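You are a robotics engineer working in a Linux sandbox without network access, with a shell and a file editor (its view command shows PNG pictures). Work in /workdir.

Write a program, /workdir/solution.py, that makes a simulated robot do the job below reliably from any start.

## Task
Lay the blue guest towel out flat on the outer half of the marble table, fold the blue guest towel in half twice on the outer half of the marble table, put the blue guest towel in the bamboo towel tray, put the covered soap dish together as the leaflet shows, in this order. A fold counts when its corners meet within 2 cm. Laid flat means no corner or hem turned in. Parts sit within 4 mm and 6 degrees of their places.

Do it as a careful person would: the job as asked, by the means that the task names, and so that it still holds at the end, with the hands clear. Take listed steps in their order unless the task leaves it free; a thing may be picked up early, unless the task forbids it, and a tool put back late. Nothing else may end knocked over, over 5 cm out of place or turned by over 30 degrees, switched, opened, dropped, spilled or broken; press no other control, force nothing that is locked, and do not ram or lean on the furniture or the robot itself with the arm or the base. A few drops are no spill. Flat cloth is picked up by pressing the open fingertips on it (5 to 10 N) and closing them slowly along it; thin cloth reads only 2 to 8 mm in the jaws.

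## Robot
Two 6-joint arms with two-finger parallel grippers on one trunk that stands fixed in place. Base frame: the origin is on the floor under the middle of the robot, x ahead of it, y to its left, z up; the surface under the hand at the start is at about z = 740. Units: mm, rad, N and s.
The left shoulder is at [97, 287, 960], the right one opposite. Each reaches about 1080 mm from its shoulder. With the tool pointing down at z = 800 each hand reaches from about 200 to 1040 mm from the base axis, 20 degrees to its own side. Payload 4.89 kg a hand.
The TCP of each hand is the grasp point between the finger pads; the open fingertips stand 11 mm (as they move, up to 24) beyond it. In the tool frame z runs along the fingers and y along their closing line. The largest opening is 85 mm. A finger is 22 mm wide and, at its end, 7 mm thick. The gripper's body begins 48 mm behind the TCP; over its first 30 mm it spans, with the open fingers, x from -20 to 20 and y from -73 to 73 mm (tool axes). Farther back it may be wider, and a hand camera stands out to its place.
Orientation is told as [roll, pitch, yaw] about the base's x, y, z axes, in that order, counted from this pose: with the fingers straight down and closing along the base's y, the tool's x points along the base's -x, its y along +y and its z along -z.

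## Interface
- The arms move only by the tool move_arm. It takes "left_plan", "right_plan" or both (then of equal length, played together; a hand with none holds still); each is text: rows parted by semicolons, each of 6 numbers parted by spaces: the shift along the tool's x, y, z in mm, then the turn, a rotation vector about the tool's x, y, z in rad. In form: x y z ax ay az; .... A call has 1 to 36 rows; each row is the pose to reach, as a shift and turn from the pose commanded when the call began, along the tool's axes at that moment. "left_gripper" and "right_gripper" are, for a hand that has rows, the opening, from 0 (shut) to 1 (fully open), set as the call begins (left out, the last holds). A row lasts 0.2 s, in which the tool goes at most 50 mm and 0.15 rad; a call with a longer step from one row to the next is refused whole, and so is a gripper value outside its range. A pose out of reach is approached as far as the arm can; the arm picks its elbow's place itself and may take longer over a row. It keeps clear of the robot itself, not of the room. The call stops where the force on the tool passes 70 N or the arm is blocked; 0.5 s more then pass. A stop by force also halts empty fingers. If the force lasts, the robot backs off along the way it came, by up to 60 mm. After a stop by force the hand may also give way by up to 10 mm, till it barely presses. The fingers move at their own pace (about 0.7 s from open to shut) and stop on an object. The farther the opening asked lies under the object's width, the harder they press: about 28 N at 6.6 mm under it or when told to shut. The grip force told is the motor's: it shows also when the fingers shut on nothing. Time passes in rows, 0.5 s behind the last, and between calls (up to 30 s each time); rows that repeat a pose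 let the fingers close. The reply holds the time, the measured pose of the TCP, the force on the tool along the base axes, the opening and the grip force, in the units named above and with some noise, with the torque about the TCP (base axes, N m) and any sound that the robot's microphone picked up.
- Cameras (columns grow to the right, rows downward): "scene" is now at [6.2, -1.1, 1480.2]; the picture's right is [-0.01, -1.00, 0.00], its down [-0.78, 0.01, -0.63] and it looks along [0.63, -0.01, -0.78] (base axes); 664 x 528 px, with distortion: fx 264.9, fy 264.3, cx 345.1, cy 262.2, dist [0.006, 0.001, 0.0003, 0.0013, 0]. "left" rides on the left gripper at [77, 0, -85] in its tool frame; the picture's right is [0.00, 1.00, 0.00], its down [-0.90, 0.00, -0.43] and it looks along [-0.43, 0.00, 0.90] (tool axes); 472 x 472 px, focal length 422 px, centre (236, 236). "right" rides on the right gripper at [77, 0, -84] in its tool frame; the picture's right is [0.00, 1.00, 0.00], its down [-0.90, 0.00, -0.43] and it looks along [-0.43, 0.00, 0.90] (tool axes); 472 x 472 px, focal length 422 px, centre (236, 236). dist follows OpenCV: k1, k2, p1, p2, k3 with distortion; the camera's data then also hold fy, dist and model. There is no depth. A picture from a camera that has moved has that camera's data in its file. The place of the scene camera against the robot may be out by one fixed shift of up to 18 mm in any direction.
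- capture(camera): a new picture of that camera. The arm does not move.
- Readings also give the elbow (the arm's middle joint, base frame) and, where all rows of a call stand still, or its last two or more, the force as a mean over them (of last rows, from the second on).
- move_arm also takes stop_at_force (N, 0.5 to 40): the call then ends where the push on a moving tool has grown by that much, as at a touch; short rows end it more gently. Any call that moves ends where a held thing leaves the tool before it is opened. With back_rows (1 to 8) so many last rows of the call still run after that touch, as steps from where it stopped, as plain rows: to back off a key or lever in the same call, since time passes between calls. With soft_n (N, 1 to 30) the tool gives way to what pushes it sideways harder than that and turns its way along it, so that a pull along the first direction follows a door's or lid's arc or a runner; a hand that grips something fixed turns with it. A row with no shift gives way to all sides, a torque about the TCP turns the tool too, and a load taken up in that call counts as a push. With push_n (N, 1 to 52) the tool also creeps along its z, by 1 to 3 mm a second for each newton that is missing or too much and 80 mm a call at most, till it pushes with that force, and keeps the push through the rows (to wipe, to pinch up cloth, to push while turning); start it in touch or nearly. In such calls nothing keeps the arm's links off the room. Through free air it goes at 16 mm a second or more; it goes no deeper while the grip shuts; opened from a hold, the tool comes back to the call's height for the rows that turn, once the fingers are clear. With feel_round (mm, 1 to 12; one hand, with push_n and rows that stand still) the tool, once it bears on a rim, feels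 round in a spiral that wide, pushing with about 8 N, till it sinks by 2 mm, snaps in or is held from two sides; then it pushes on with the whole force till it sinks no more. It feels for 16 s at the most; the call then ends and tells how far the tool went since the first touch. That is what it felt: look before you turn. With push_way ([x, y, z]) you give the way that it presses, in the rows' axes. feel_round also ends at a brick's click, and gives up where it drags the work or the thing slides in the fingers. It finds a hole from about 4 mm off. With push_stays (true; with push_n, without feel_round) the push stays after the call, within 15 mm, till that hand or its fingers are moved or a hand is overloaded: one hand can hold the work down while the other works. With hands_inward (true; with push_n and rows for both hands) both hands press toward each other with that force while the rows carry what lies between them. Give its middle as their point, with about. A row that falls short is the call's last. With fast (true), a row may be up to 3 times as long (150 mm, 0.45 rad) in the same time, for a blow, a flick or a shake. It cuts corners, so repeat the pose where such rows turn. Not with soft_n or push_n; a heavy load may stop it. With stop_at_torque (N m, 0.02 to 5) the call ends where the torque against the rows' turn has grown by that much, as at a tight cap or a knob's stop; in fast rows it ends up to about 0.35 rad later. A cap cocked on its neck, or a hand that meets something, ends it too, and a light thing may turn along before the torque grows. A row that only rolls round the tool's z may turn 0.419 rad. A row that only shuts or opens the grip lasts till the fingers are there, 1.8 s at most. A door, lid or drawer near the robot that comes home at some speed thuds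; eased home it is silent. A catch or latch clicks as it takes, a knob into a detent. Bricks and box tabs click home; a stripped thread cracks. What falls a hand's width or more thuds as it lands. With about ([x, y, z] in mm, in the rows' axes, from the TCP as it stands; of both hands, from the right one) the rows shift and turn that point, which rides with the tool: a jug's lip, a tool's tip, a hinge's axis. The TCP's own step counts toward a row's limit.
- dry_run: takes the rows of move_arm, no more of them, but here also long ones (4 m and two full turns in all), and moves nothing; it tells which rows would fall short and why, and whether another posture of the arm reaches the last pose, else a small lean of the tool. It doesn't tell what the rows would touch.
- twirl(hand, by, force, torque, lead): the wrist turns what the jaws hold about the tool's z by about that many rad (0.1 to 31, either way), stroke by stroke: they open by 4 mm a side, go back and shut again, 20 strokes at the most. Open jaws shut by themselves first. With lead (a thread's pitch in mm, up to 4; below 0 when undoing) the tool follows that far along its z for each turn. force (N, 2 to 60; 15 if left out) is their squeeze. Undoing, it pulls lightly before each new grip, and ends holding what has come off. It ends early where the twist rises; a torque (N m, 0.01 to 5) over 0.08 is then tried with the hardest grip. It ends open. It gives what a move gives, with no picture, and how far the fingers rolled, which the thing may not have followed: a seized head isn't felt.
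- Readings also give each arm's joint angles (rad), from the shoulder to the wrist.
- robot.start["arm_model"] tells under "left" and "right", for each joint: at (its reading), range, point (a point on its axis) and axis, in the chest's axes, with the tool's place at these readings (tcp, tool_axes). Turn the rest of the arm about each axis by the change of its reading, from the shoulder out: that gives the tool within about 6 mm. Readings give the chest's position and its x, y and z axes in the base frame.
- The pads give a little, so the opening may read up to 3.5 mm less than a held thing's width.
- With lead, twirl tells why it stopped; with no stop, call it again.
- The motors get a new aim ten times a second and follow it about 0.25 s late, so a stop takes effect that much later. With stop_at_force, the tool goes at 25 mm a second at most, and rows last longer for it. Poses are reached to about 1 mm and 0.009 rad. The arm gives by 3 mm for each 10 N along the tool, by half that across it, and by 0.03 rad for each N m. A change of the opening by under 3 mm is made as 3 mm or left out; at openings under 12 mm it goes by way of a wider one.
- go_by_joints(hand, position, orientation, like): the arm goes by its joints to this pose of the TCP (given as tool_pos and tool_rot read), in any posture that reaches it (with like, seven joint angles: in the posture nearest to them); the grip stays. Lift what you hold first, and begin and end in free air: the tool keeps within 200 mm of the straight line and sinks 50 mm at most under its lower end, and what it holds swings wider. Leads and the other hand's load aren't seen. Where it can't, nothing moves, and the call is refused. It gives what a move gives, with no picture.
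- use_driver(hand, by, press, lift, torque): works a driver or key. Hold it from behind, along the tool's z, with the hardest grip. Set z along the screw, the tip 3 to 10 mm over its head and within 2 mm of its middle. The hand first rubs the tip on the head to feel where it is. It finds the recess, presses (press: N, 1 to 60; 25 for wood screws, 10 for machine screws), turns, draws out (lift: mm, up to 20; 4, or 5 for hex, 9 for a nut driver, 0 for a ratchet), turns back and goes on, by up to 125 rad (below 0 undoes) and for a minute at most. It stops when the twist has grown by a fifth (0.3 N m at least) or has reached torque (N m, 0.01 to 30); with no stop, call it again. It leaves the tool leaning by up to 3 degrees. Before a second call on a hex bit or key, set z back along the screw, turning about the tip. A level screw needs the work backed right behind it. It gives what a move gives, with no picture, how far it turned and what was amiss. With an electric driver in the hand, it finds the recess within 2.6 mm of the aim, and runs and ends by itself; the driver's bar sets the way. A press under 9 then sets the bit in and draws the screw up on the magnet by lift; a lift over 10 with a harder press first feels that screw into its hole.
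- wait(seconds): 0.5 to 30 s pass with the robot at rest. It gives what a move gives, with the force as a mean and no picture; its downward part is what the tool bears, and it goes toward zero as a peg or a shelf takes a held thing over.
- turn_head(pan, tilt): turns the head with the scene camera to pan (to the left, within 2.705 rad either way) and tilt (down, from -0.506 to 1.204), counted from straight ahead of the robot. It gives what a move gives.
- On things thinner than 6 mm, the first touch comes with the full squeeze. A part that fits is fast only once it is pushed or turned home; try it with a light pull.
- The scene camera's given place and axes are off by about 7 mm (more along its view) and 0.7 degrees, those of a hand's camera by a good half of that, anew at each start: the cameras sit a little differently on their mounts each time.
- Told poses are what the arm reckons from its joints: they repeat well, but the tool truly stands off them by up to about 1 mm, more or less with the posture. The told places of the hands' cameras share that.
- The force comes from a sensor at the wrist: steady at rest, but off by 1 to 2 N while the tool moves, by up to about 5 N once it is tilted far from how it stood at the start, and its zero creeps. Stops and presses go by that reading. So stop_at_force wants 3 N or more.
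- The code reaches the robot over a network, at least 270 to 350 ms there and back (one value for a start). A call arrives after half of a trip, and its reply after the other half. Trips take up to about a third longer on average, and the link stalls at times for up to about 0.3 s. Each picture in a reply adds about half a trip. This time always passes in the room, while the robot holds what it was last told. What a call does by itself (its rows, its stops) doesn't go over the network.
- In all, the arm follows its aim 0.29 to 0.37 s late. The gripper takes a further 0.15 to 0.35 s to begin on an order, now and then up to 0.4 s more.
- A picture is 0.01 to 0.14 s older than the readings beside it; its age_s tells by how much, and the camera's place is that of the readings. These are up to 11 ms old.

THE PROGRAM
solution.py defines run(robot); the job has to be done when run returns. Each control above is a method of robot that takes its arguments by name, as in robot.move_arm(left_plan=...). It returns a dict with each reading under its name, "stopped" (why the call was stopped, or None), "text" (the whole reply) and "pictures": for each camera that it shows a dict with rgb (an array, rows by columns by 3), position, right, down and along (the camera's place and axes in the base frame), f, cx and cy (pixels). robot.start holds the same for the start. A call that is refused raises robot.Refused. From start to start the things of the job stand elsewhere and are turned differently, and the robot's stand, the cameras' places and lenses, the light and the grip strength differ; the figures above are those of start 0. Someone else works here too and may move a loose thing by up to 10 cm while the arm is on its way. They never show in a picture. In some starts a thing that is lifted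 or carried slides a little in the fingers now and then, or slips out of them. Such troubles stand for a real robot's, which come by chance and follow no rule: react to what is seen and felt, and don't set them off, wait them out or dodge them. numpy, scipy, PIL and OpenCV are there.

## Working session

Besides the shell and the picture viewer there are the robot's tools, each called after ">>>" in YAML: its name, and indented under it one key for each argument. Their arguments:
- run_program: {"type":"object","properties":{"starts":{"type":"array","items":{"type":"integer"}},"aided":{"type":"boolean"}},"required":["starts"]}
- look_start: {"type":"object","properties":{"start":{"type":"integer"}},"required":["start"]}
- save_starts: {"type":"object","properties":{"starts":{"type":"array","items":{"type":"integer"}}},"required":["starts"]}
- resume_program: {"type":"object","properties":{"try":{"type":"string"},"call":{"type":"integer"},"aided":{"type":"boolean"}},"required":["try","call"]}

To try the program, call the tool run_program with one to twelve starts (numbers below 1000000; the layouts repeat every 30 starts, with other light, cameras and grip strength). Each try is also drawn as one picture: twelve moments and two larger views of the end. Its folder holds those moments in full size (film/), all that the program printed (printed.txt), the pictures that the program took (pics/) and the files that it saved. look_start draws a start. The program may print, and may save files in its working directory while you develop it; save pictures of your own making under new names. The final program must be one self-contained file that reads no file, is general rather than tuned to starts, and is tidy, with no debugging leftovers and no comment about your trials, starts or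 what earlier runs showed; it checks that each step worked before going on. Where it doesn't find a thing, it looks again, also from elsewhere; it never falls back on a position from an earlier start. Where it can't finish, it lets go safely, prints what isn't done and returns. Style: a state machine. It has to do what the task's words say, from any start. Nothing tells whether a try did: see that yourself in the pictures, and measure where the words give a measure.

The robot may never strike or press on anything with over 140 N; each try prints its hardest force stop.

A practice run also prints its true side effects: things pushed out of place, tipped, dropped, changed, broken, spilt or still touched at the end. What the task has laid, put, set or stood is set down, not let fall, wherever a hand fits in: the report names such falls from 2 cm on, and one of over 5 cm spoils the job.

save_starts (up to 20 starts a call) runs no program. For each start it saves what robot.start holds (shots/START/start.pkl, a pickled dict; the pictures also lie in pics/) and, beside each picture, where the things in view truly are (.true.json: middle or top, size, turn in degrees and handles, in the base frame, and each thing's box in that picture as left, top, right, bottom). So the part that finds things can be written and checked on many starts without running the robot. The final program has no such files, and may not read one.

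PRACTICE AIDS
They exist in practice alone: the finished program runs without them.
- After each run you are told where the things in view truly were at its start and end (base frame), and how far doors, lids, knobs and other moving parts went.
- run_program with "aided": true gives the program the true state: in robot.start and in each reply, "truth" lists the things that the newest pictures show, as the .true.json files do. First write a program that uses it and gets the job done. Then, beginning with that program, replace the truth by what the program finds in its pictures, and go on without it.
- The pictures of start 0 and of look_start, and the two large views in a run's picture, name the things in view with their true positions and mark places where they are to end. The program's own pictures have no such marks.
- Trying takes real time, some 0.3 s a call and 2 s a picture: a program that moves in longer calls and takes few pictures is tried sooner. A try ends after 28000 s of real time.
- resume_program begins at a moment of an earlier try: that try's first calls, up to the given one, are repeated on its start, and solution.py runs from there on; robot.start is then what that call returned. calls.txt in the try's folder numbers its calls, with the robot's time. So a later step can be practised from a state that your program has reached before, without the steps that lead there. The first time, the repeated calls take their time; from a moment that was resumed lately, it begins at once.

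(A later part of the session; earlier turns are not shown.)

```bash
cd /workdir && ls && wc -l src/*.py && cat src/a_geometry.py src/b_pictures.py
```

```text
__pycache__
dev
pics
runs
shots
sim
solution.py
src
start0
  120 src/a_geometry.py
  285 src/b_pictures.py
  105 src/c_things.py
  139 src/d_towel.py
  218 src/e_arms.py
  752 src/f_job.py
 1619 total
"""Lay out, fold and stow the guest towel, then put the covered soap dish together.

The job runs as a state machine (class Job). Every state looks first, acts, and
leaves it to a fresh look to decide what comes next. All seeing is done with the
two hand cameras, whose mounts are calibrated on the outline of the open fingers.
Lengths are in mm, angles in rad, forces in N, places in the base frame.
"""
from collections import namedtuple

import cv2
import numpy as np
from scipy.ndimage import map_coordinates
from scipy.spatial.transform import Rotation

HANDS = ('left', 'right')
AHEAD, LEFT, UP = np.eye(3)
TABLE_Z = 740.0

Pose = namedtuple('Pose', 'place axes')


class Trouble(Exception):
    """The job cannot be carried on."""


# ---------------------------------------------------------------- geometry

def unit(vector):
    vector = np.asarray(vector, float)
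    return vector / max(np.linalg.norm(vector), 1e-9)


def distance(a, b):
    return float(np.linalg.norm(np.asarray(a) - b))


def at(point, z):
    """The point moved to the height z."""
    return np.array([point[0], point[1], z], float)


def wrap(angle, period=2 * np.pi):
    return (angle + period / 2) % period - period / 2


def turn(vector):
    return Rotation.from_rotvec(vector).as_matrix()


def turn_between(a, b):
    """Rotation vector, in the axes a, that leads from a to b."""
    return Rotation.from_matrix(a.T @ b).as_rotvec()


def heading(vector):
    return float(np.arctan2(vector[1], vector[0]))


def tilt_of(pose):
    return float(np.arccos(np.clip(pose.axes[2, 2], -1, 1)))


def level(point, yaw=0.0):
    """Pose of a thing that stands upright."""
    return Pose(np.asarray(point, float), turn(yaw * UP))


def shifted(pose, shift):
    return Pose(pose.place + shift, pose.axes)


def to_base(pose, points):
    return pose.place + np.asarray(points, float) @ pose.axes.T


def to_own(pose, points):
    return (np.asarray(points, float) - pose.place) @ pose.axes


def compose(outer, inner):
    return Pose(to_base(outer, inner.place), outer.axes @ inner.axes)


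def inverse(pose):
    return Pose(-pose.place @ pose.axes, pose.axes.T)


def overlap(first, second, margin):
    """Whether two convex bodies, seen from above, come closer than about the margin."""
    angles = np.linspace(0, 2 * np.pi, 24, endpoint=False)
    ways = np.array([np.cos(angles), np.sin(angles)])
    return bool(((first[:, :2] @ ways).min(0) - (second[:, :2] @ ways).max(0)).max() < margin)


def downward(yaw=0.0, pitch=0.0, roll=0.0):
    """Axes of a tool that points down, turned as the robot tells orientations."""
    return Rotation.from_euler('xyz', [roll, pitch, yaw]).as_matrix() @ np.diag([-1.0, 1.0, -1.0])


def fingertip(opening):
    """How far the fingertips stand beyond the TCP."""
    return float(np.interp(opening, [0, 30, 50, 60, 70, 85], [24, 23.5, 21, 19, 16, 11]))


def prism(length, width, radius, bottom, top, shift=(0, 0)):
    """Vertices of an upright prism with rounded corners."""
    angles = np.radians(np.arange(7.5, 360, 15))
    ring = np.c_[np.cos(angles), np.sin(angles)]
    ring = np.sign(ring) * [length / 2 - radius, width / 2 - radius] + radius * ring + shift
    return np.vstack([np.c_[ring, np.full(len(ring), z)] for z in (bottom, top)])


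def rounded_block(length, width, radius, bottom, top, bevel):
    """Vertices of a prism whose upper and lower edges are rounded as well."""
    layers = []
    for angle in (0, np.pi / 6, np.pi / 3, np.pi / 2):
        inset, rise = bevel * (1 - np.cos(angle)), bevel * (1 - np.sin(angle))
        layers.append(prism(length - 2 * inset, width - 2 * inset, max(radius - inset, 0.1),
                            bottom + rise, top - rise))
    return np.vstack(layers)


# ---------------------------------------------------------------- pictures

CAMERA = Pose(np.array([77.0, 0.0, -84.8]),
              turn(np.radians(-25.5) * LEFT) @ np.array([[0.0, -1, 0], [1, 0, 0], [0, 0, 1]]))
EXACT_MOUNT = Pose(np.zeros(3), np.eye(3))

Calibration = namedtuple('Calibration', 'mount gains share')
UNCALIBRATED = Calibration(EXACT_MOUNT, np.ones(3), 0.0)


def brightness(rgb):
    return rgb.mean(-1)


def darkness(rgb):
    return -rgb.mean(-1)


def blueness(rgb):
    red, green, blue = np.moveaxis(rgb, -1, 0)
    return 200 * (0.5 * (green + blue) - red) / (brightness(rgb) + 40)


def lilacness(rgb):
    red, green, blue = np.moveaxis(rgb, -1, 0)
    return 200 * np.maximum(np.minimum(0.5 * (red + blue), 1.25 * red) - green, 0) / (brightness(rgb) + 40)


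def woodiness(rgb):
    red, _, blue = np.moveaxis(rgb, -1, 0)
    return 200 * np.maximum(red - blue, 0) / (brightness(rgb) + 40)


class View:
    """A hand camera's picture, with its colours and the camera's place corrected."""

    def __init__(self, picture, calibration=UNCALIBRATED, opening=85.0):
        axes = np.array([picture[key] for key in ('right', 'down', 'along')], float).T
        told = Pose(np.array(picture['position'], float), Rotation.from_matrix(axes).as_matrix())
        self.tool = compose(told, inverse(CAMERA))
        self.camera = compose(told, calibration.mount)
        self.focal = picture['f']
        self.centre = np.array([picture['cx'], picture['cy']]) - 0.5
        balanced = np.minimum(picture['rgb'] * calibration.gains, 255).astype(np.float32)
        self.rgb = cv2.GaussianBlur(balanced, (0, 0), 0.7)
        self.channels = {}
        self.free = np.zeros(self.rgb.shape[:2], np.uint8)
        self.free[2:-2, 2:-2] = 1
        for side in (-1, 1):
            self.hide(self.tool, prism(25, 10, 1, -48, fingertip(opening) + 1.5, (0, side * (opening / 2 + 3.2))))
            self.hide(self.tool, prism(26, 30, 1, -48, fingertip(opening) - 10, (0, side * (opening / 2 + 18))))

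    def hide(self, pose, vertices):
        """Mark the pixels that a convex body covers as not to be used."""
        pixels = np.rint(self.project(to_base(pose, vertices))).astype(np.int32)
        cv2.fillConvexPoly(self.free, cv2.convexHull(pixels), 0)

    def project(self, points):
        own = to_own(self.camera, points)
        return self.centre + self.focal * own[..., :2] / np.maximum(own[..., 2:], 1.0)

    def locate(self, pixels, z):
        """Where the rays through the pixels meet the height z."""
        pixels = (np.asarray(pixels, float) - self.centre) / self.focal
        rays = np.concatenate([pixels, np.ones_like(pixels[..., :1])], -1) @ self.camera.axes.T
        return self.camera.place + rays * (z - self.camera.place[2]) / rays[..., 2:]

    def sees(self, pixels):
        return map_coordinates(self.free, np.moveaxis(pixels[..., ::-1], -1, 0), order=0) > 0

    def sample(self, channel, pixels):
        if channel not in self.channels:
            self.channels[channel] = channel(self.rgb)
        return map_coordinates(self.channels[channel], np.moveaxis(pixels[..., ::-1], -1, 0),
                               order=1, mode='nearest')

    def find_edges(self, channel, pixels, normals, reach, either_way=False):
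        """Offsets along the normals to where the channel drops most, and the size of that drop."""
        steps = np.arange(-reach - 1.5, reach + 1.6, 0.5)
        profile = self.sample(channel, pixels[:, None] + normals[:, None] * steps[:, None])
        drop, steps = profile[:, :-4] - profile[:, 4:], steps[2:-2]
        if either_way:
            drop = abs(drop)
        best = 1 + (drop * np.exp(-0.5 * (steps / reach) ** 2))[:, 1:-1].argmax(1)
        before, peak, after = (drop[np.arange(len(drop)), best + k] for k in (-1, 0, 1))
        shift = np.clip((before - after) / np.minimum(2 * (before - 2 * peak + after), -1e-6), -1, 1)
        return steps[best] + 0.5 * shift, peak


class Chart:
    """The pictures of a level plane, put together as seen from straight above."""

    def __init__(self, views, middle, size, z, cell=2.0):
        self.cell = cell
        self.corner = at(np.asarray(middle[:2]) - np.asarray(size) / 2, z)
        counts = (np.asarray(size) / cell).astype(int) + 1
        self.points = self.place(np.moveaxis(np.indices(counts), 0, -1))
        self.rgb = np.zeros(self.points.shape, np.float32)
        nearest = np.full(counts, np.inf)
        for view in views:
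            pixels = view.project(self.points).astype(np.float32)
            away = np.linalg.norm(self.points - view.camera.place, axis=-1)
            use = (cv2.remap(view.free, pixels, None, cv2.INTER_NEAREST) > 0) & (away < nearest)
            self.rgb[use] = cv2.remap(view.rgb, pixels, None, cv2.INTER_LINEAR)[use]
            nearest[use] = away[use]
        self.seen = np.isfinite(nearest)

    def place(self, cells):
        cells = np.asarray(cells, float) * self.cell
        return self.corner + np.concatenate([cells, np.zeros_like(cells[..., :1])], -1)

    def read(self, layer, points):
        cells = (np.asarray(points)[..., :2] - self.corner[:2]) / self.cell
        return map_coordinates(layer.astype(np.float32), np.moveaxis(cells, -1, 0), order=1)

    def blobs(self, mask, least, most=np.inf, bridge=0.0, speck=4.0):
        """Masks of the connected patches with an area in the given range, largest first."""
        mask = (mask & self.seen).astype(np.uint8)
        for operation, span in ((cv2.MORPH_OPEN, speck), (cv2.MORPH_CLOSE, bridge)):
            width = 2 * int(span / self.cell / 2) + 1
            mask = cv2.morphologyEx(mask, operation, cv2.getStructuringElement(cv2.MORPH_ELLIPSE, (width, width)))
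        _, labels, stats, _ = cv2.connectedComponentsWithStats(mask)
        areas = stats[:, cv2.CC_STAT_AREA] * self.cell ** 2
        return [labels == k for k in np.argsort(-areas) if k and least <= areas[k] <= most]

    def rectangles(self, channel, size, contrast, count=1, yaws=np.radians(np.arange(0, 180, 7.5))):
        """Poses of the rectangles of this size whose four sides stand out best in a channel."""
        inner = cv2.erode(self.seen.astype(np.uint8), np.ones((5, 5)))
        slopes = [slope * inner for slope in np.gradient(cv2.GaussianBlur(channel(self.rgb), (0, 0), 1.0))]
        slopes = [cv2.GaussianBlur(slope / (np.hypot(*slopes) + contrast / 4), (0, 0), 0.8) for slope in slopes]
        rows, columns = self.seen.shape
        border = int(max(size[:2]) / self.cell)
        slopes = np.pad(np.array(slopes, np.float32), ((0, 0), (border, border), (border, border)))
        best, best_yaw = np.zeros((rows, columns), np.float32), np.zeros((rows, columns))
        for yaw in yaws:
            axes, sides = turn(yaw * UP)[:2, :2].T, []
            for axis in (0, 1):
                outward = np.tensordot(axes[axis].astype(np.float32), slopes, 1)
                line = np.outer(np.linspace(-0.38, 0.38, 10), axes[1 - axis] * size[1 - axis])
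                for sign in (-1, 1):
                    cells = border + np.rint((line + sign * axes[axis] * size[axis] / 2) / self.cell).astype(int)
                    sides.append(-sign / len(line) * sum(outward[i:i + rows, j:j + columns] for i, j in cells))
            score = 0.6 * np.mean(sides, 0) + 0.4 * np.min(sides, 0)
            best_yaw[score > best] = yaw
            best = np.maximum(best, score)
        found = []
        while len(found) < count and best.max() > 0.15:
            cell = np.unravel_index(best.argmax(), best.shape)
            found.append(level(self.points[cell], best_yaw[cell]))
            best[np.linalg.norm(self.points - self.points[cell], axis=-1) < 0.8 * size[1]] = 0
        return found

    def box(self, mask):
        """Pose, length and width of the smallest rectangle round a patch."""
        middle, sides, angle = cv2.minAreaRect(self.points[mask][:, :2].astype(np.float32))
        yaw = np.radians(angle + (90 if sides[1] > sides[0] else 0))
        return level(at(middle, self.corner[2]), yaw), max(sides), min(sides)


def settle(pose, start, slack, pivot, terms, scale):
    """Robust least squares step that brings a body's points onto edges found in pictures.

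    Each term holds a function from the pose to pixels, the edge pixels, their normals and
    weights. slack is how far the pose is expected to lie from start, along and about its own axes.
    """
    def moved(step):
        axes = pose.axes @ turn(step[3:])
        return Pose(to_base(pose, pivot + step[:3]) - axes @ pivot, axes)

    def misses(trial):
        return np.concatenate([((draw(trial) - edges) * normals).sum(1) for draw, edges, normals, _ in terms])

    weights = np.concatenate([term[3] for term in terms])
    stiffness = 1 / np.square(slack)
    now = misses(pose)
    slopes = np.array([(misses(moved(step)) - now) / step.sum() for step in np.diag([0.1] * 3 + [0.001] * 3)]).T
    drift = np.r_[to_own(start, to_base(pose, pivot)) - pivot, turn_between(start.axes, pose.axes)]
    step = np.zeros(6)
    for _ in range(6):
        trusted = slopes.T * weights / (1 + ((now + slopes @ step) / scale) ** 2)
        step = -np.linalg.solve(trusted @ slopes + np.diag(stiffness), trusted @ now + stiffness * drift)
    return moved(step), abs(now + slopes @ step)


def finger_outline():
    """Points on the outline of the open fingers and a point inside for each, in the camera's axes."""
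    points, ahead, inside = [], [], []
    for side in (-1, 1):
        for start, end, count in (((10.2, 44.1, 8.85), (10.2, 47.4, 8.85), 8),
                                  ((4, 42.6, 11.36), (-5, 42.6, 11.36), 12),
                                  ((-11, 42.6, 3), (-11, 42.6, -18), 24),
                                  ((11, 48.95, 4), (11, 48.95, 1), 5)):
            line = np.linspace(start, end, count) * [1, side, 1]
            points.append(line)
            ahead.append(line + unit(line[-1] - line[0]))
            inside.append(np.tile([0, 46 * side, -5], (count, 1)))
    return [to_own(CAMERA, np.vstack(group)) for group in (points, ahead, inside)]


def calibrate(picture):
    """A hand camera's mount error and white balance, both taken from its open grey fingers."""
    view = View(picture)
    points, ahead, inside = finger_outline()

    def draw(mount, own=points):
        own = to_own(mount, own)
        return view.centre + view.focal * own[..., :2] / own[..., 2:]

    pixels = draw(EXACT_MOUNT)
    normals = (draw(EXACT_MOUNT, ahead) - pixels)[:, ::-1] * [1, -1]
    normals *= np.sign(((pixels - draw(EXACT_MOUNT, inside)) * normals).sum(1))[:, None]
    normals /= np.linalg.norm(normals, axis=1)[:, None]

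    shifts = np.mgrid[-7:7.1:0.5, -7:7.1:0.5, -14:14.1:1.0].reshape(3, -1).T
    trials = draw(EXACT_MOUNT, points[::3] - shifts[:, None])
    within, without = (view.sample(brightness, trials + side * 2 * normals[::3]) for side in (-1, 1))
    score = np.clip(np.log((without + 20) / (within + 20)), -0.5, 0.8).sum(1)
    mount = Pose(shifts[score.argmax()], np.eye(3))
    for reach in (4, 3, 2):
        pixels = draw(mount)
        offsets, strength = view.find_edges(darkness, pixels, normals, reach)
        usable = (strength > 10) & (pixels < len(view.rgb) - 3).all(1) & (pixels > 2).all(1)
        term = (draw, pixels + normals * offsets[:, None], normals, 4.0 * usable)
        mount, miss = settle(mount, EXACT_MOUNT, [2.1, 2.1, 4.5, 0.005, 0.005, 0.005], np.zeros(3), [term], reach / 4)
    pads = to_own(CAMERA, [(x, y, z) for x in range(-6, 7) for y in (-42.6, 42.6) for z in range(-15, 4)])
    columns, rows = np.clip(np.rint(draw(mount, pads)).astype(int), 0, len(view.rgb) - 1).T
    grey = np.median(view.rgb[rows, columns], 0) + 1
    return Calibration(mount, grey.max() / grey, float(np.mean(usable & (miss < 0.4))))


class Shape:
    """A rigid thing, as convex pieces that each stand out in one colour channel."""

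    def __init__(self, size, *pieces):
        self.size = np.array(size, float)
        self.pieces = pieces
        self.vertices = np.vstack([piece[0] for piece in pieces])
        self.block = prism(*size[:2], 4, 0, size[2])

    def middle(self, pose):
        return to_base(pose, self.size * UP / 2)

    def outline(self, view, pose, spacing=3.0):
        """For each piece: points of its outline in the thing's axes, their pixels and outward normals."""
        for vertices, channel, contrast in self.pieces:
            pixels = view.project(to_base(pose, vertices))
            ring = cv2.convexHull(pixels.astype(np.float32), returnPoints=False)[:, 0]
            ring = np.r_[ring, ring[0]]
            sides = np.diff(pixels[ring], axis=0)
            lengths = np.linalg.norm(sides, axis=1) + 1e-9
            run = np.r_[0, np.cumsum(lengths)]
            stations = np.linspace(0, run[-1], int(np.clip(run[-1] / spacing, 12, 200)), endpoint=False)
            side = np.searchsorted(run, stations, 'right') - 1
            points = np.array([np.interp(stations, run, column) for column in vertices[ring].T]).T
            normals = sides[side, ::-1] * [1, -1] / lengths[side, None]
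            yield points, view.project(to_base(pose, points)), normals, channel, contrast

    def fit(self, views, start, slack, reaches=(6, 4, 2, 1.5)):
        """The pose near start that fits the pictures best, and the share of the outline found there.

        The outline is sought within each of the reaches (mm) in turn.
        """
        pose = start
        for reach in reaches:
            terms, sharp, owners, visible = [], [], [], []
            for index, view in enumerate(views):
                zoom = view.focal / distance(view.camera.place, pose.place)
                for points, pixels, normals, channel, contrast in self.outline(view, pose):
                    offsets, strength = view.find_edges(channel, pixels, normals, max(reach * zoom, 2.0), contrast < 0)
                    edges = pixels + normals * offsets[:, None]
                    seen = view.sees(edges + 2 * normals) & view.sees(edges - 2 * normals)
                    weights = seen * np.clip(strength / abs(contrast) - 0.5, 0, 1)
                    terms.append((lambda trial, view=view, points=points: view.project(to_base(trial, points)),
                                  edges, normals, weights))
                    sharp.append(weights > 0.3)
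                    visible.append(seen)
                    owners.append(np.full(len(points), index))
            pose, miss = settle(pose, start, slack, self.size * UP / 2, terms, max(reach * zoom / 3, 0.8))
        found = np.concatenate(sharp) & (miss < 1.5)
        owners, visible = np.concatenate(owners), np.concatenate(visible)
        shares = [found[owners == k].sum() / max(visible[owners == k].sum(), 0.4 * np.sum(owners == k))
                  for k in range(len(views))]
        return pose, float(min(shares))
```

```bash
cd /workdir && cat src/d_towel.py src/e_arms.py
```

```text
# ---------------------------------------------------------------- the towel

TOWEL_LENGTH, TOWEL_WIDTH = 448.0, 298.0
LAYER = 6.5

End = namedtuple('End', 'middle width')
Tip = namedtuple('Tip', 'place inward clutter')


class Cloth:
    """The towel's outline in a chart."""

    def __init__(self, chart, mask):
        self.chart = chart
        contour = max(cv2.findContours(mask.astype(np.uint8), cv2.RETR_EXTERNAL, cv2.CHAIN_APPROX_NONE)[0], key=len)
        self.mask = cv2.drawContours(np.zeros(mask.shape, np.uint8), [contour], -1, 1, cv2.FILLED) > 0
        cells = contour[:, 0, ::-1]
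        in_view = cv2.erode(chart.seen.astype(np.uint8), np.ones((7, 7)), borderValue=0)[tuple(cells.T)] > 0
        self.whole = bool(in_view.all())
        self.outline = chart.place(cells[in_view])
        self.middle = chart.points[self.mask].mean(0)
        self.area = self.mask.sum() * chart.cell ** 2
        self.box, self.length, self.width = chart.box(self.mask)

    def around(self, point, radius):
        """Share of the disc round a point that the cloth covers, and the way to that cloth's middle."""
        offsets = np.mgrid[-radius:radius:25j, -radius:radius:25j, 0:1].reshape(3, -1).T
        offsets = offsets[np.linalg.norm(offsets, axis=1) <= radius]
        covered = self.chart.read(self.mask, point + offsets)
        return covered.mean(), unit(covered @ offsets)

    def tips(self):
        """The points that stick out of the outline; a free, smooth corner has little clutter."""
        hull = cv2.convexHull(self.outline[:, :2].astype(np.float32), returnPoints=False)[:, 0]
        sharpness = [(self.around(point, 22)[0] + self.around(point, 45)[0], k) for k, point in
                     enumerate(self.outline[hull])]
        tips = []
        for score, k in sorted(sharpness):
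            point = self.outline[hull[k]]
            if score < 0.8 and all(distance(point, tip.place) > 60 for tip in tips):
                crowding = np.mean([self.around(point, radius)[0] for radius in (45, 90)])
                tips.append(Tip(point, self.around(point, 45)[1], crowding + self.wrinkles(point)))
        return tips

    def wrinkles(self, point):
        """How uneven the cloth's shading is near a point."""
        inner = cv2.erode(self.mask.astype(np.uint8), np.ones((7, 7))) > 0
        inner &= np.linalg.norm(self.chart.points - point, axis=-1) < 65
        slope = np.hypot(*np.gradient(np.log(brightness(self.chart.rgb) + 10), self.chart.cell))
        return float(min(4 * slope[inner].mean(), 0.12)) if inner.any() else 0.12

    def lengthwise(self):
        """The direction of the long side, pointing to the left."""
        return self.box.axes[:, 0] * np.sign(self.box.axes[1, 0] or 1)

    def end(self, outward):
        """The middle of the edge that faces outward and the cloth's width near it, or None if not in view."""
        across = np.cross(UP, outward)
        ahead, aside = self.outline @ outward, self.outline @ across
        depth = ahead.max() - ahead
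        flanks = aside[(depth > 30) & (depth < 90)]
        if len(flanks) < 20 or np.ptp(flanks) < 80:
            return None
        split = (flanks.min() + flanks.max()) / 2
        low, high = np.median(flanks[flanks < split]), np.median(flanks[flanks > split])
        edge = ahead[(depth < 60) & (abs(aside - (low + high) / 2) < 0.35 * (high - low))]
        if len(edge) < 20:
            return None
        return End(at(edge.mean() * outward + (low + high) / 2 * across, TABLE_Z), float(high - low))

    def corner(self, first, second, near):
        """Where the two straight edges next to a corner meet, and how much of its tip is missing.

        first and second are roughly the edges' outward normals; near is roughly the corner.
        """
        nearby = self.outline[np.linalg.norm((self.outline - near)[:, :2], axis=1) < 110]
        if len(nearby) < 20:
            return None, np.inf
        tip = nearby[np.argmax(nearby @ (first + second))]
        lines = []
        for normal, along in ((first, second), (second, first)):
            back, inset = (tip - nearby) @ along, (tip - nearby) @ normal
            edge = (back > 12) & (back < 70) & (inset < back)
            if edge.sum() < 8:
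                return None, np.inf
            lines.append(np.polyfit(back[edge], inset[edge], 1))
        (slope_a, inset_a), (slope_b, inset_b) = lines
        insets = np.linalg.solve([[1, -slope_a], [-slope_b, 1]], [inset_a, inset_b])
        point = tip - insets[0] * first - insets[1] * second
        return point, distance(point, tip) + 30 * abs(slope_a + slope_b)

    def corners(self):
        """The four corners in turn, the first two on one short side, and the worst flaw among them."""
        along, across = self.box.axes[:, 0], self.box.axes[:, 1]
        found = [self.corner(a * along, b * across, to_base(self.box, (a * self.length / 2, b * self.width / 2, 0)))
                 for a, b in ((1, 1), (1, -1), (-1, -1), (-1, 1))]
        return [point for point, _ in found], max(flaw for _, flaw in found)

    def lies_flat(self):
        corners, flaw = self.corners()
        if not self.whole or flaw > 20:
            return False
        sides = np.linalg.norm(corners - np.roll(corners, -1, 0), axis=1)
        return bool((sides > np.tile([TOWEL_WIDTH - 20, TOWEL_LENGTH - 28], 2)).all()
                    and self.area > 0.9 * TOWEL_LENGTH * TOWEL_WIDTH)


def find_cloth(views, middle, z, size=(560, 760), cell=1.5):
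    chart = Chart(views, middle, size, z, cell)
    blue = blueness(chart.rgb)
    patches = chart.blobs(blue > 45, 4000, speck=3)
    if not patches:
        return None
    return Cloth(chart, chart.blobs(blue > 0.45 * np.median(blue[patches[0]]), 4000, speck=3)[0])


def find_tips(views, middle):
    """Tips of the towel's outline; those that two cameras show are placed where their rays meet."""
    sightings = []
    for view in views:
        cloth = find_cloth([view], middle, TABLE_Z + LAYER)
        sightings += [(tip, view) for tip in (cloth.tips() if cloth else [])]
    tips = []
    for tip, view in sorted(sightings, key=lambda entry: distance(entry[0].place, entry[1].camera.place)):
        if any(distance(tip.place[:2], known.place[:2]) < 55 for known in tips):
            continue
        ray = view.camera.place - tip.place
        for twin, other in sightings:
            if other is not view and distance(twin.place, tip.place) < 55:
                rays = np.c_[ray, twin.place - other.camera.place]
                shares = np.linalg.lstsq(rays, twin.place - tip.place, rcond=None)[0]
                if distance(rays @ shares, twin.place - tip.place) < 10:
                    rise = np.clip(shares[0] * ray[2], 0, 40)
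                    tip = Tip(tip.place + ray * rise / ray[2], tip.inward, (tip.clutter + twin.clutter) / 2)
                break
        tips.append(tip)
    return sorted(tips, key=lambda tip: tip.clutter)


# ---------------------------------------------------------------- the arms

OPEN = 85.0
SIDE = {'left': 1, 'right': -1}
PAN_AXIS = {'left': np.array([60.0, 420.0, 960.0]), 'right': np.array([60.0, -420.0, 960.0])}

Leg = namedtuple('Leg', 'poses step', defaults=[45.0])


class Interrupted(Exception):
    """A motion ended before its goal."""


def lean(axes, way, angle):
    """The tool's axes with the wrist leaned toward a level direction."""
    return turn(angle * np.cross(UP, way)) @ axes


def stretch(hand, pose):
    """How far the arm's first wrist joint is from the shoulder at this pose."""
    wrist = to_base(pose, -242 * UP)
    forward, aside = turn(arm_bearing(hand, wrist) * UP).T[:2]
    out = wrist - 100 * unit(np.cross(pose.axes[:, 2], aside)) - PAN_AXIS[hand]
    return np.hypot(out @ forward, out[2])


def aiming(hand, own, point, axes):
    """Pose that has a point of the tool at a point of the room, leaned toward the shoulder as the reach demands."""
    for angle in np.arange(0, 1.15, 0.02):
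        leaned = lean(axes, unit(at(PAN_AXIS[hand] - point, 0)), angle)
        pose = Pose(point - leaned @ own, leaned)
        if stretch(hand, pose) < 790:
            break
    return pose


def reaching(hand, tips, axes, opening=0.0):
    """Pose with the fingertips at a point."""
    return aiming(hand, fingertip(opening) * UP, tips, axes)


def viewpoint(hand, target, away, axes):
    """Pose whose camera has the target in the part of the picture that is clear of the fingers."""
    return aiming(hand, to_base(CAMERA, away * unit([0, -0.17, 1])), target, axes)


def arm_bearing(hand, place):
    """The yaw of the tool at this place when the wrist is in the middle of its range."""
    out = at(place - PAN_AXIS[hand], 0)
    return heading(out) + SIDE[hand] * np.arcsin(134.0 / max(distance(out, 0), 134.0))


def unwound_yaw(hand, pose):
    """The tool's yaw, counted so that it changes smoothly over the wrist's range."""
    bearing = arm_bearing(hand, pose.place)
    return bearing + wrap(heading(-pose.axes[:, 0]) - bearing)


def turning(hand, start, goal):
    """The spin about the vertical, the way round that the wrist's range allows, and the tilt from pose to pose."""
    spin = unwound_yaw(hand, goal) - unwound_yaw(hand, start)
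    return spin, turn_between(turn(spin * UP) @ start.axes, goal.axes)


def between(hand, start, goal, share):
    spin, tilt = turning(hand, start, goal)
    return Pose(start.place + share * (goal.place - start.place), turn(share * spin * UP) @ start.axes @ turn(share * tilt))


def closing_along(way, near):
    """Axes of a downward tool that closes along a level direction, with its yaw near the given one."""
    return downward(near + wrap(heading(way) - np.pi / 2 - near, np.pi))


class Arms:
    """Moves the hands by poses in the base frame and takes their cameras' pictures."""

    def __init__(self, robot):
        self.robot = robot
        self.readings = dict(robot.start)
        self.aim = {hand: self.tool(hand) for hand in HANDS}
        self.calibration = {hand: UNCALIBRATED for hand in HANDS}

    def tool(self, hand):
        roll, pitch, yaw = self.readings[hand + '_tool_rot']
        return Pose(np.array(self.readings[hand + '_tool_pos'], float), downward(yaw, pitch, roll))

    def opening(self, hand):
        return self.readings[hand + '_width']

    def fingertips(self, hand):
        return to_base(self.tool(hand), UP * fingertip(self.opening(hand)))

    def support(self, hand):
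        """The force with which the hand bears on what is under it."""
        return self.readings[hand + '_ft_force'][2]

    def look(self, hand):
        """A picture from the hand at rest. It also tells the tool's pose better than the readings do."""
        picture = self.robot.capture(camera=hand)['pictures'][hand]
        if self.opening(hand) > OPEN - 1 and self.calibration[hand].share < 0.95:
            self.calibration[hand] = max(self.calibration[hand], calibrate(picture), key=lambda found: found.share)
        view = View(picture, self.calibration[hand], self.opening(hand))
        self.aim[hand] = view.tool
        return view

    def look_from(self, poses):
        """Pictures from the given poses, with the fingers open."""
        self.move(Leg(poses), grip={hand: OPEN for hand in poses}, hold=1)
        for _ in range(2):
            if min(self.opening(hand) for hand in poses) < OPEN - 1:
                self.stay(poses, 2)
        return [self.look(hand) for hand in poses]

    def plan(self, hand, path):
        aim = self.aim[hand]
        rows = [np.r_[to_own(aim, pose.place), turn_between(aim.axes, pose.axes)] for pose in path]
        return '; '.join(' '.join('%.4f' % value for value in row) for row in rows)

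    def can_reach(self, hand, path):
        return 'fall short' not in self.robot.dry_run(**{hand + '_plan': self.plan(hand, path)})['text']

    def play(self, paths, grip=None, **options):
        """One call of the robot. Returns why it ended early, if it did."""
        for hand, path in paths.items():
            options[hand + '_plan'] = self.plan(hand, path)
        for hand, opening in (grip or {}).items():
            options[hand + '_gripper'] = opening / OPEN
        try:
            reply = self.robot.move_arm(**options)
        except self.robot.Refused as refusal:
            raise Interrupted(str(refusal))
        self.readings.update(reply)
        stop, pushing = reply['stopped'], 'push_n' in options
        for hand, path in paths.items():
            tool = self.tool(hand)
            if distance(tool.place, path[-1].place) > 10 or distance(turn_between(tool.axes, path[-1].axes), 0) > 0.1:
                stop = stop or (None if pushing else 'the %s hand fell short' % hand)
        for hand, path in paths.items():
            self.aim[hand] = self.tool(hand) if stop or pushing else path[-1]
        return stop

    def stay(self, hands, rows=1, opening=None, **options):
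        grip = None if opening is None else {hand: opening for hand in hands}
        return self.play({hand: [self.aim[hand]] * rows for hand in hands}, grip, **options)

    def rows(self, legs):
        """The legs cut into rows short enough for the robot."""
        now = {hand: self.aim[hand] for leg in legs for hand in leg.poses}
        paths = {hand: [] for hand in now}
        for leg in legs:
            goal, count = {**now, **leg.poses}, 1
            for hand, start in now.items():
                spin, tilt = turning(hand, start, goal[hand])
                need = max(distance(start.place, goal[hand].place) / leg.step, (abs(spin) + distance(tilt, 0)) / 0.145)
                count = max(count, int(np.ceil(need - 1e-3)))
            for hand, start in now.items():
                paths[hand] += [between(hand, start, goal[hand], row / count) for row in range(1, count + 1)]
            now = goal
        return paths

    def move(self, *legs, grip=None, hold=0):
        paths = {hand: path + path[-1:] * hold for hand, path in self.rows(legs).items()}
        for first in range(0, max(map(len, paths.values())), 36):
            stop = self.play({hand: path[first:first + 36] for hand, path in paths.items()}, grip)
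            if stop:
                raise Interrupted(stop)

    def feel(self, leg, force):
        """Move till the force grows by so much. Returns whether it did."""
        stop = self.play({hand: path[:36] for hand, path in self.rows([leg]).items()}, stop_at_force=force)
        if stop and 'force' not in stop and 'push' not in stop:
            raise Interrupted(stop)
        return bool(stop)

    def rise(self, hands, z):
        """Lift the hands that are lower than z straight up to it."""
        poses = {hand: shifted(self.aim[hand], UP * (z - self.aim[hand].place[2]))
                 for hand in hands if self.aim[hand].place[2] < z - 1}
        if poses:
            self.move(Leg(poses))

    def press(self, hands, force):
        """Let the hands sink till they bear on what is under them."""
        for _ in range(4):
            self.stay(hands, 3, push_n=force)
            if min(self.support(hand) for hand in hands) > 0.45 * force:
                break

    def pinch(self, poses, opening):
        """Press the open fingertips on cloth and shut them along it. Returns whether all hands hold some."""
        above = {hand: shifted(pose, 60 * UP) for hand, pose in poses.items()}
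        self.move(Leg(above), Leg(poses, 30), grip={hand: opening for hand in poses})
        self.press(poses, 7)
        self.stay(poses, 2, opening=0, push_n=7)
        if min(self.opening(hand) for hand in poses) > 1.2:
            return True
        self.release(poses, opening)
        return False

    def release(self, hands, opening, back=45.0, aside=0.0):
        """Open the fingers and draw them back along their length."""
        self.stay(hands, opening=opening)
        self.move(Leg({hand: shifted(self.aim[hand], aside - back * self.aim[hand].axes[:, 2]) for hand in hands}, 15))


def dragging(ends, axes, way, length, run, floor, last, step):
    """Legs that lay hanging cloth down: its hem is drawn along the floor for run, then the rest is paid out.

    ends and axes give each hand's last fingertip place and orientation, last its height over the floor.
    """
    stations = ((-run, length + 40, 45), (-run, length + 12, 30), (15 - run, length - 15, 15),
                (0.12 * length, length - 30, step), (0.44 * length, 0.68 * length, step),
                (0.72 * length, 0.33 * length, step), (length - 30, last + 16, step), (length, last, 12))
    return [Leg({hand: reaching(hand, at(end + way * (along - length), floor + max(height, last)), axes[hand])
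                 for hand, end in ends.items()}, pace) for along, height, pace in stations]
```

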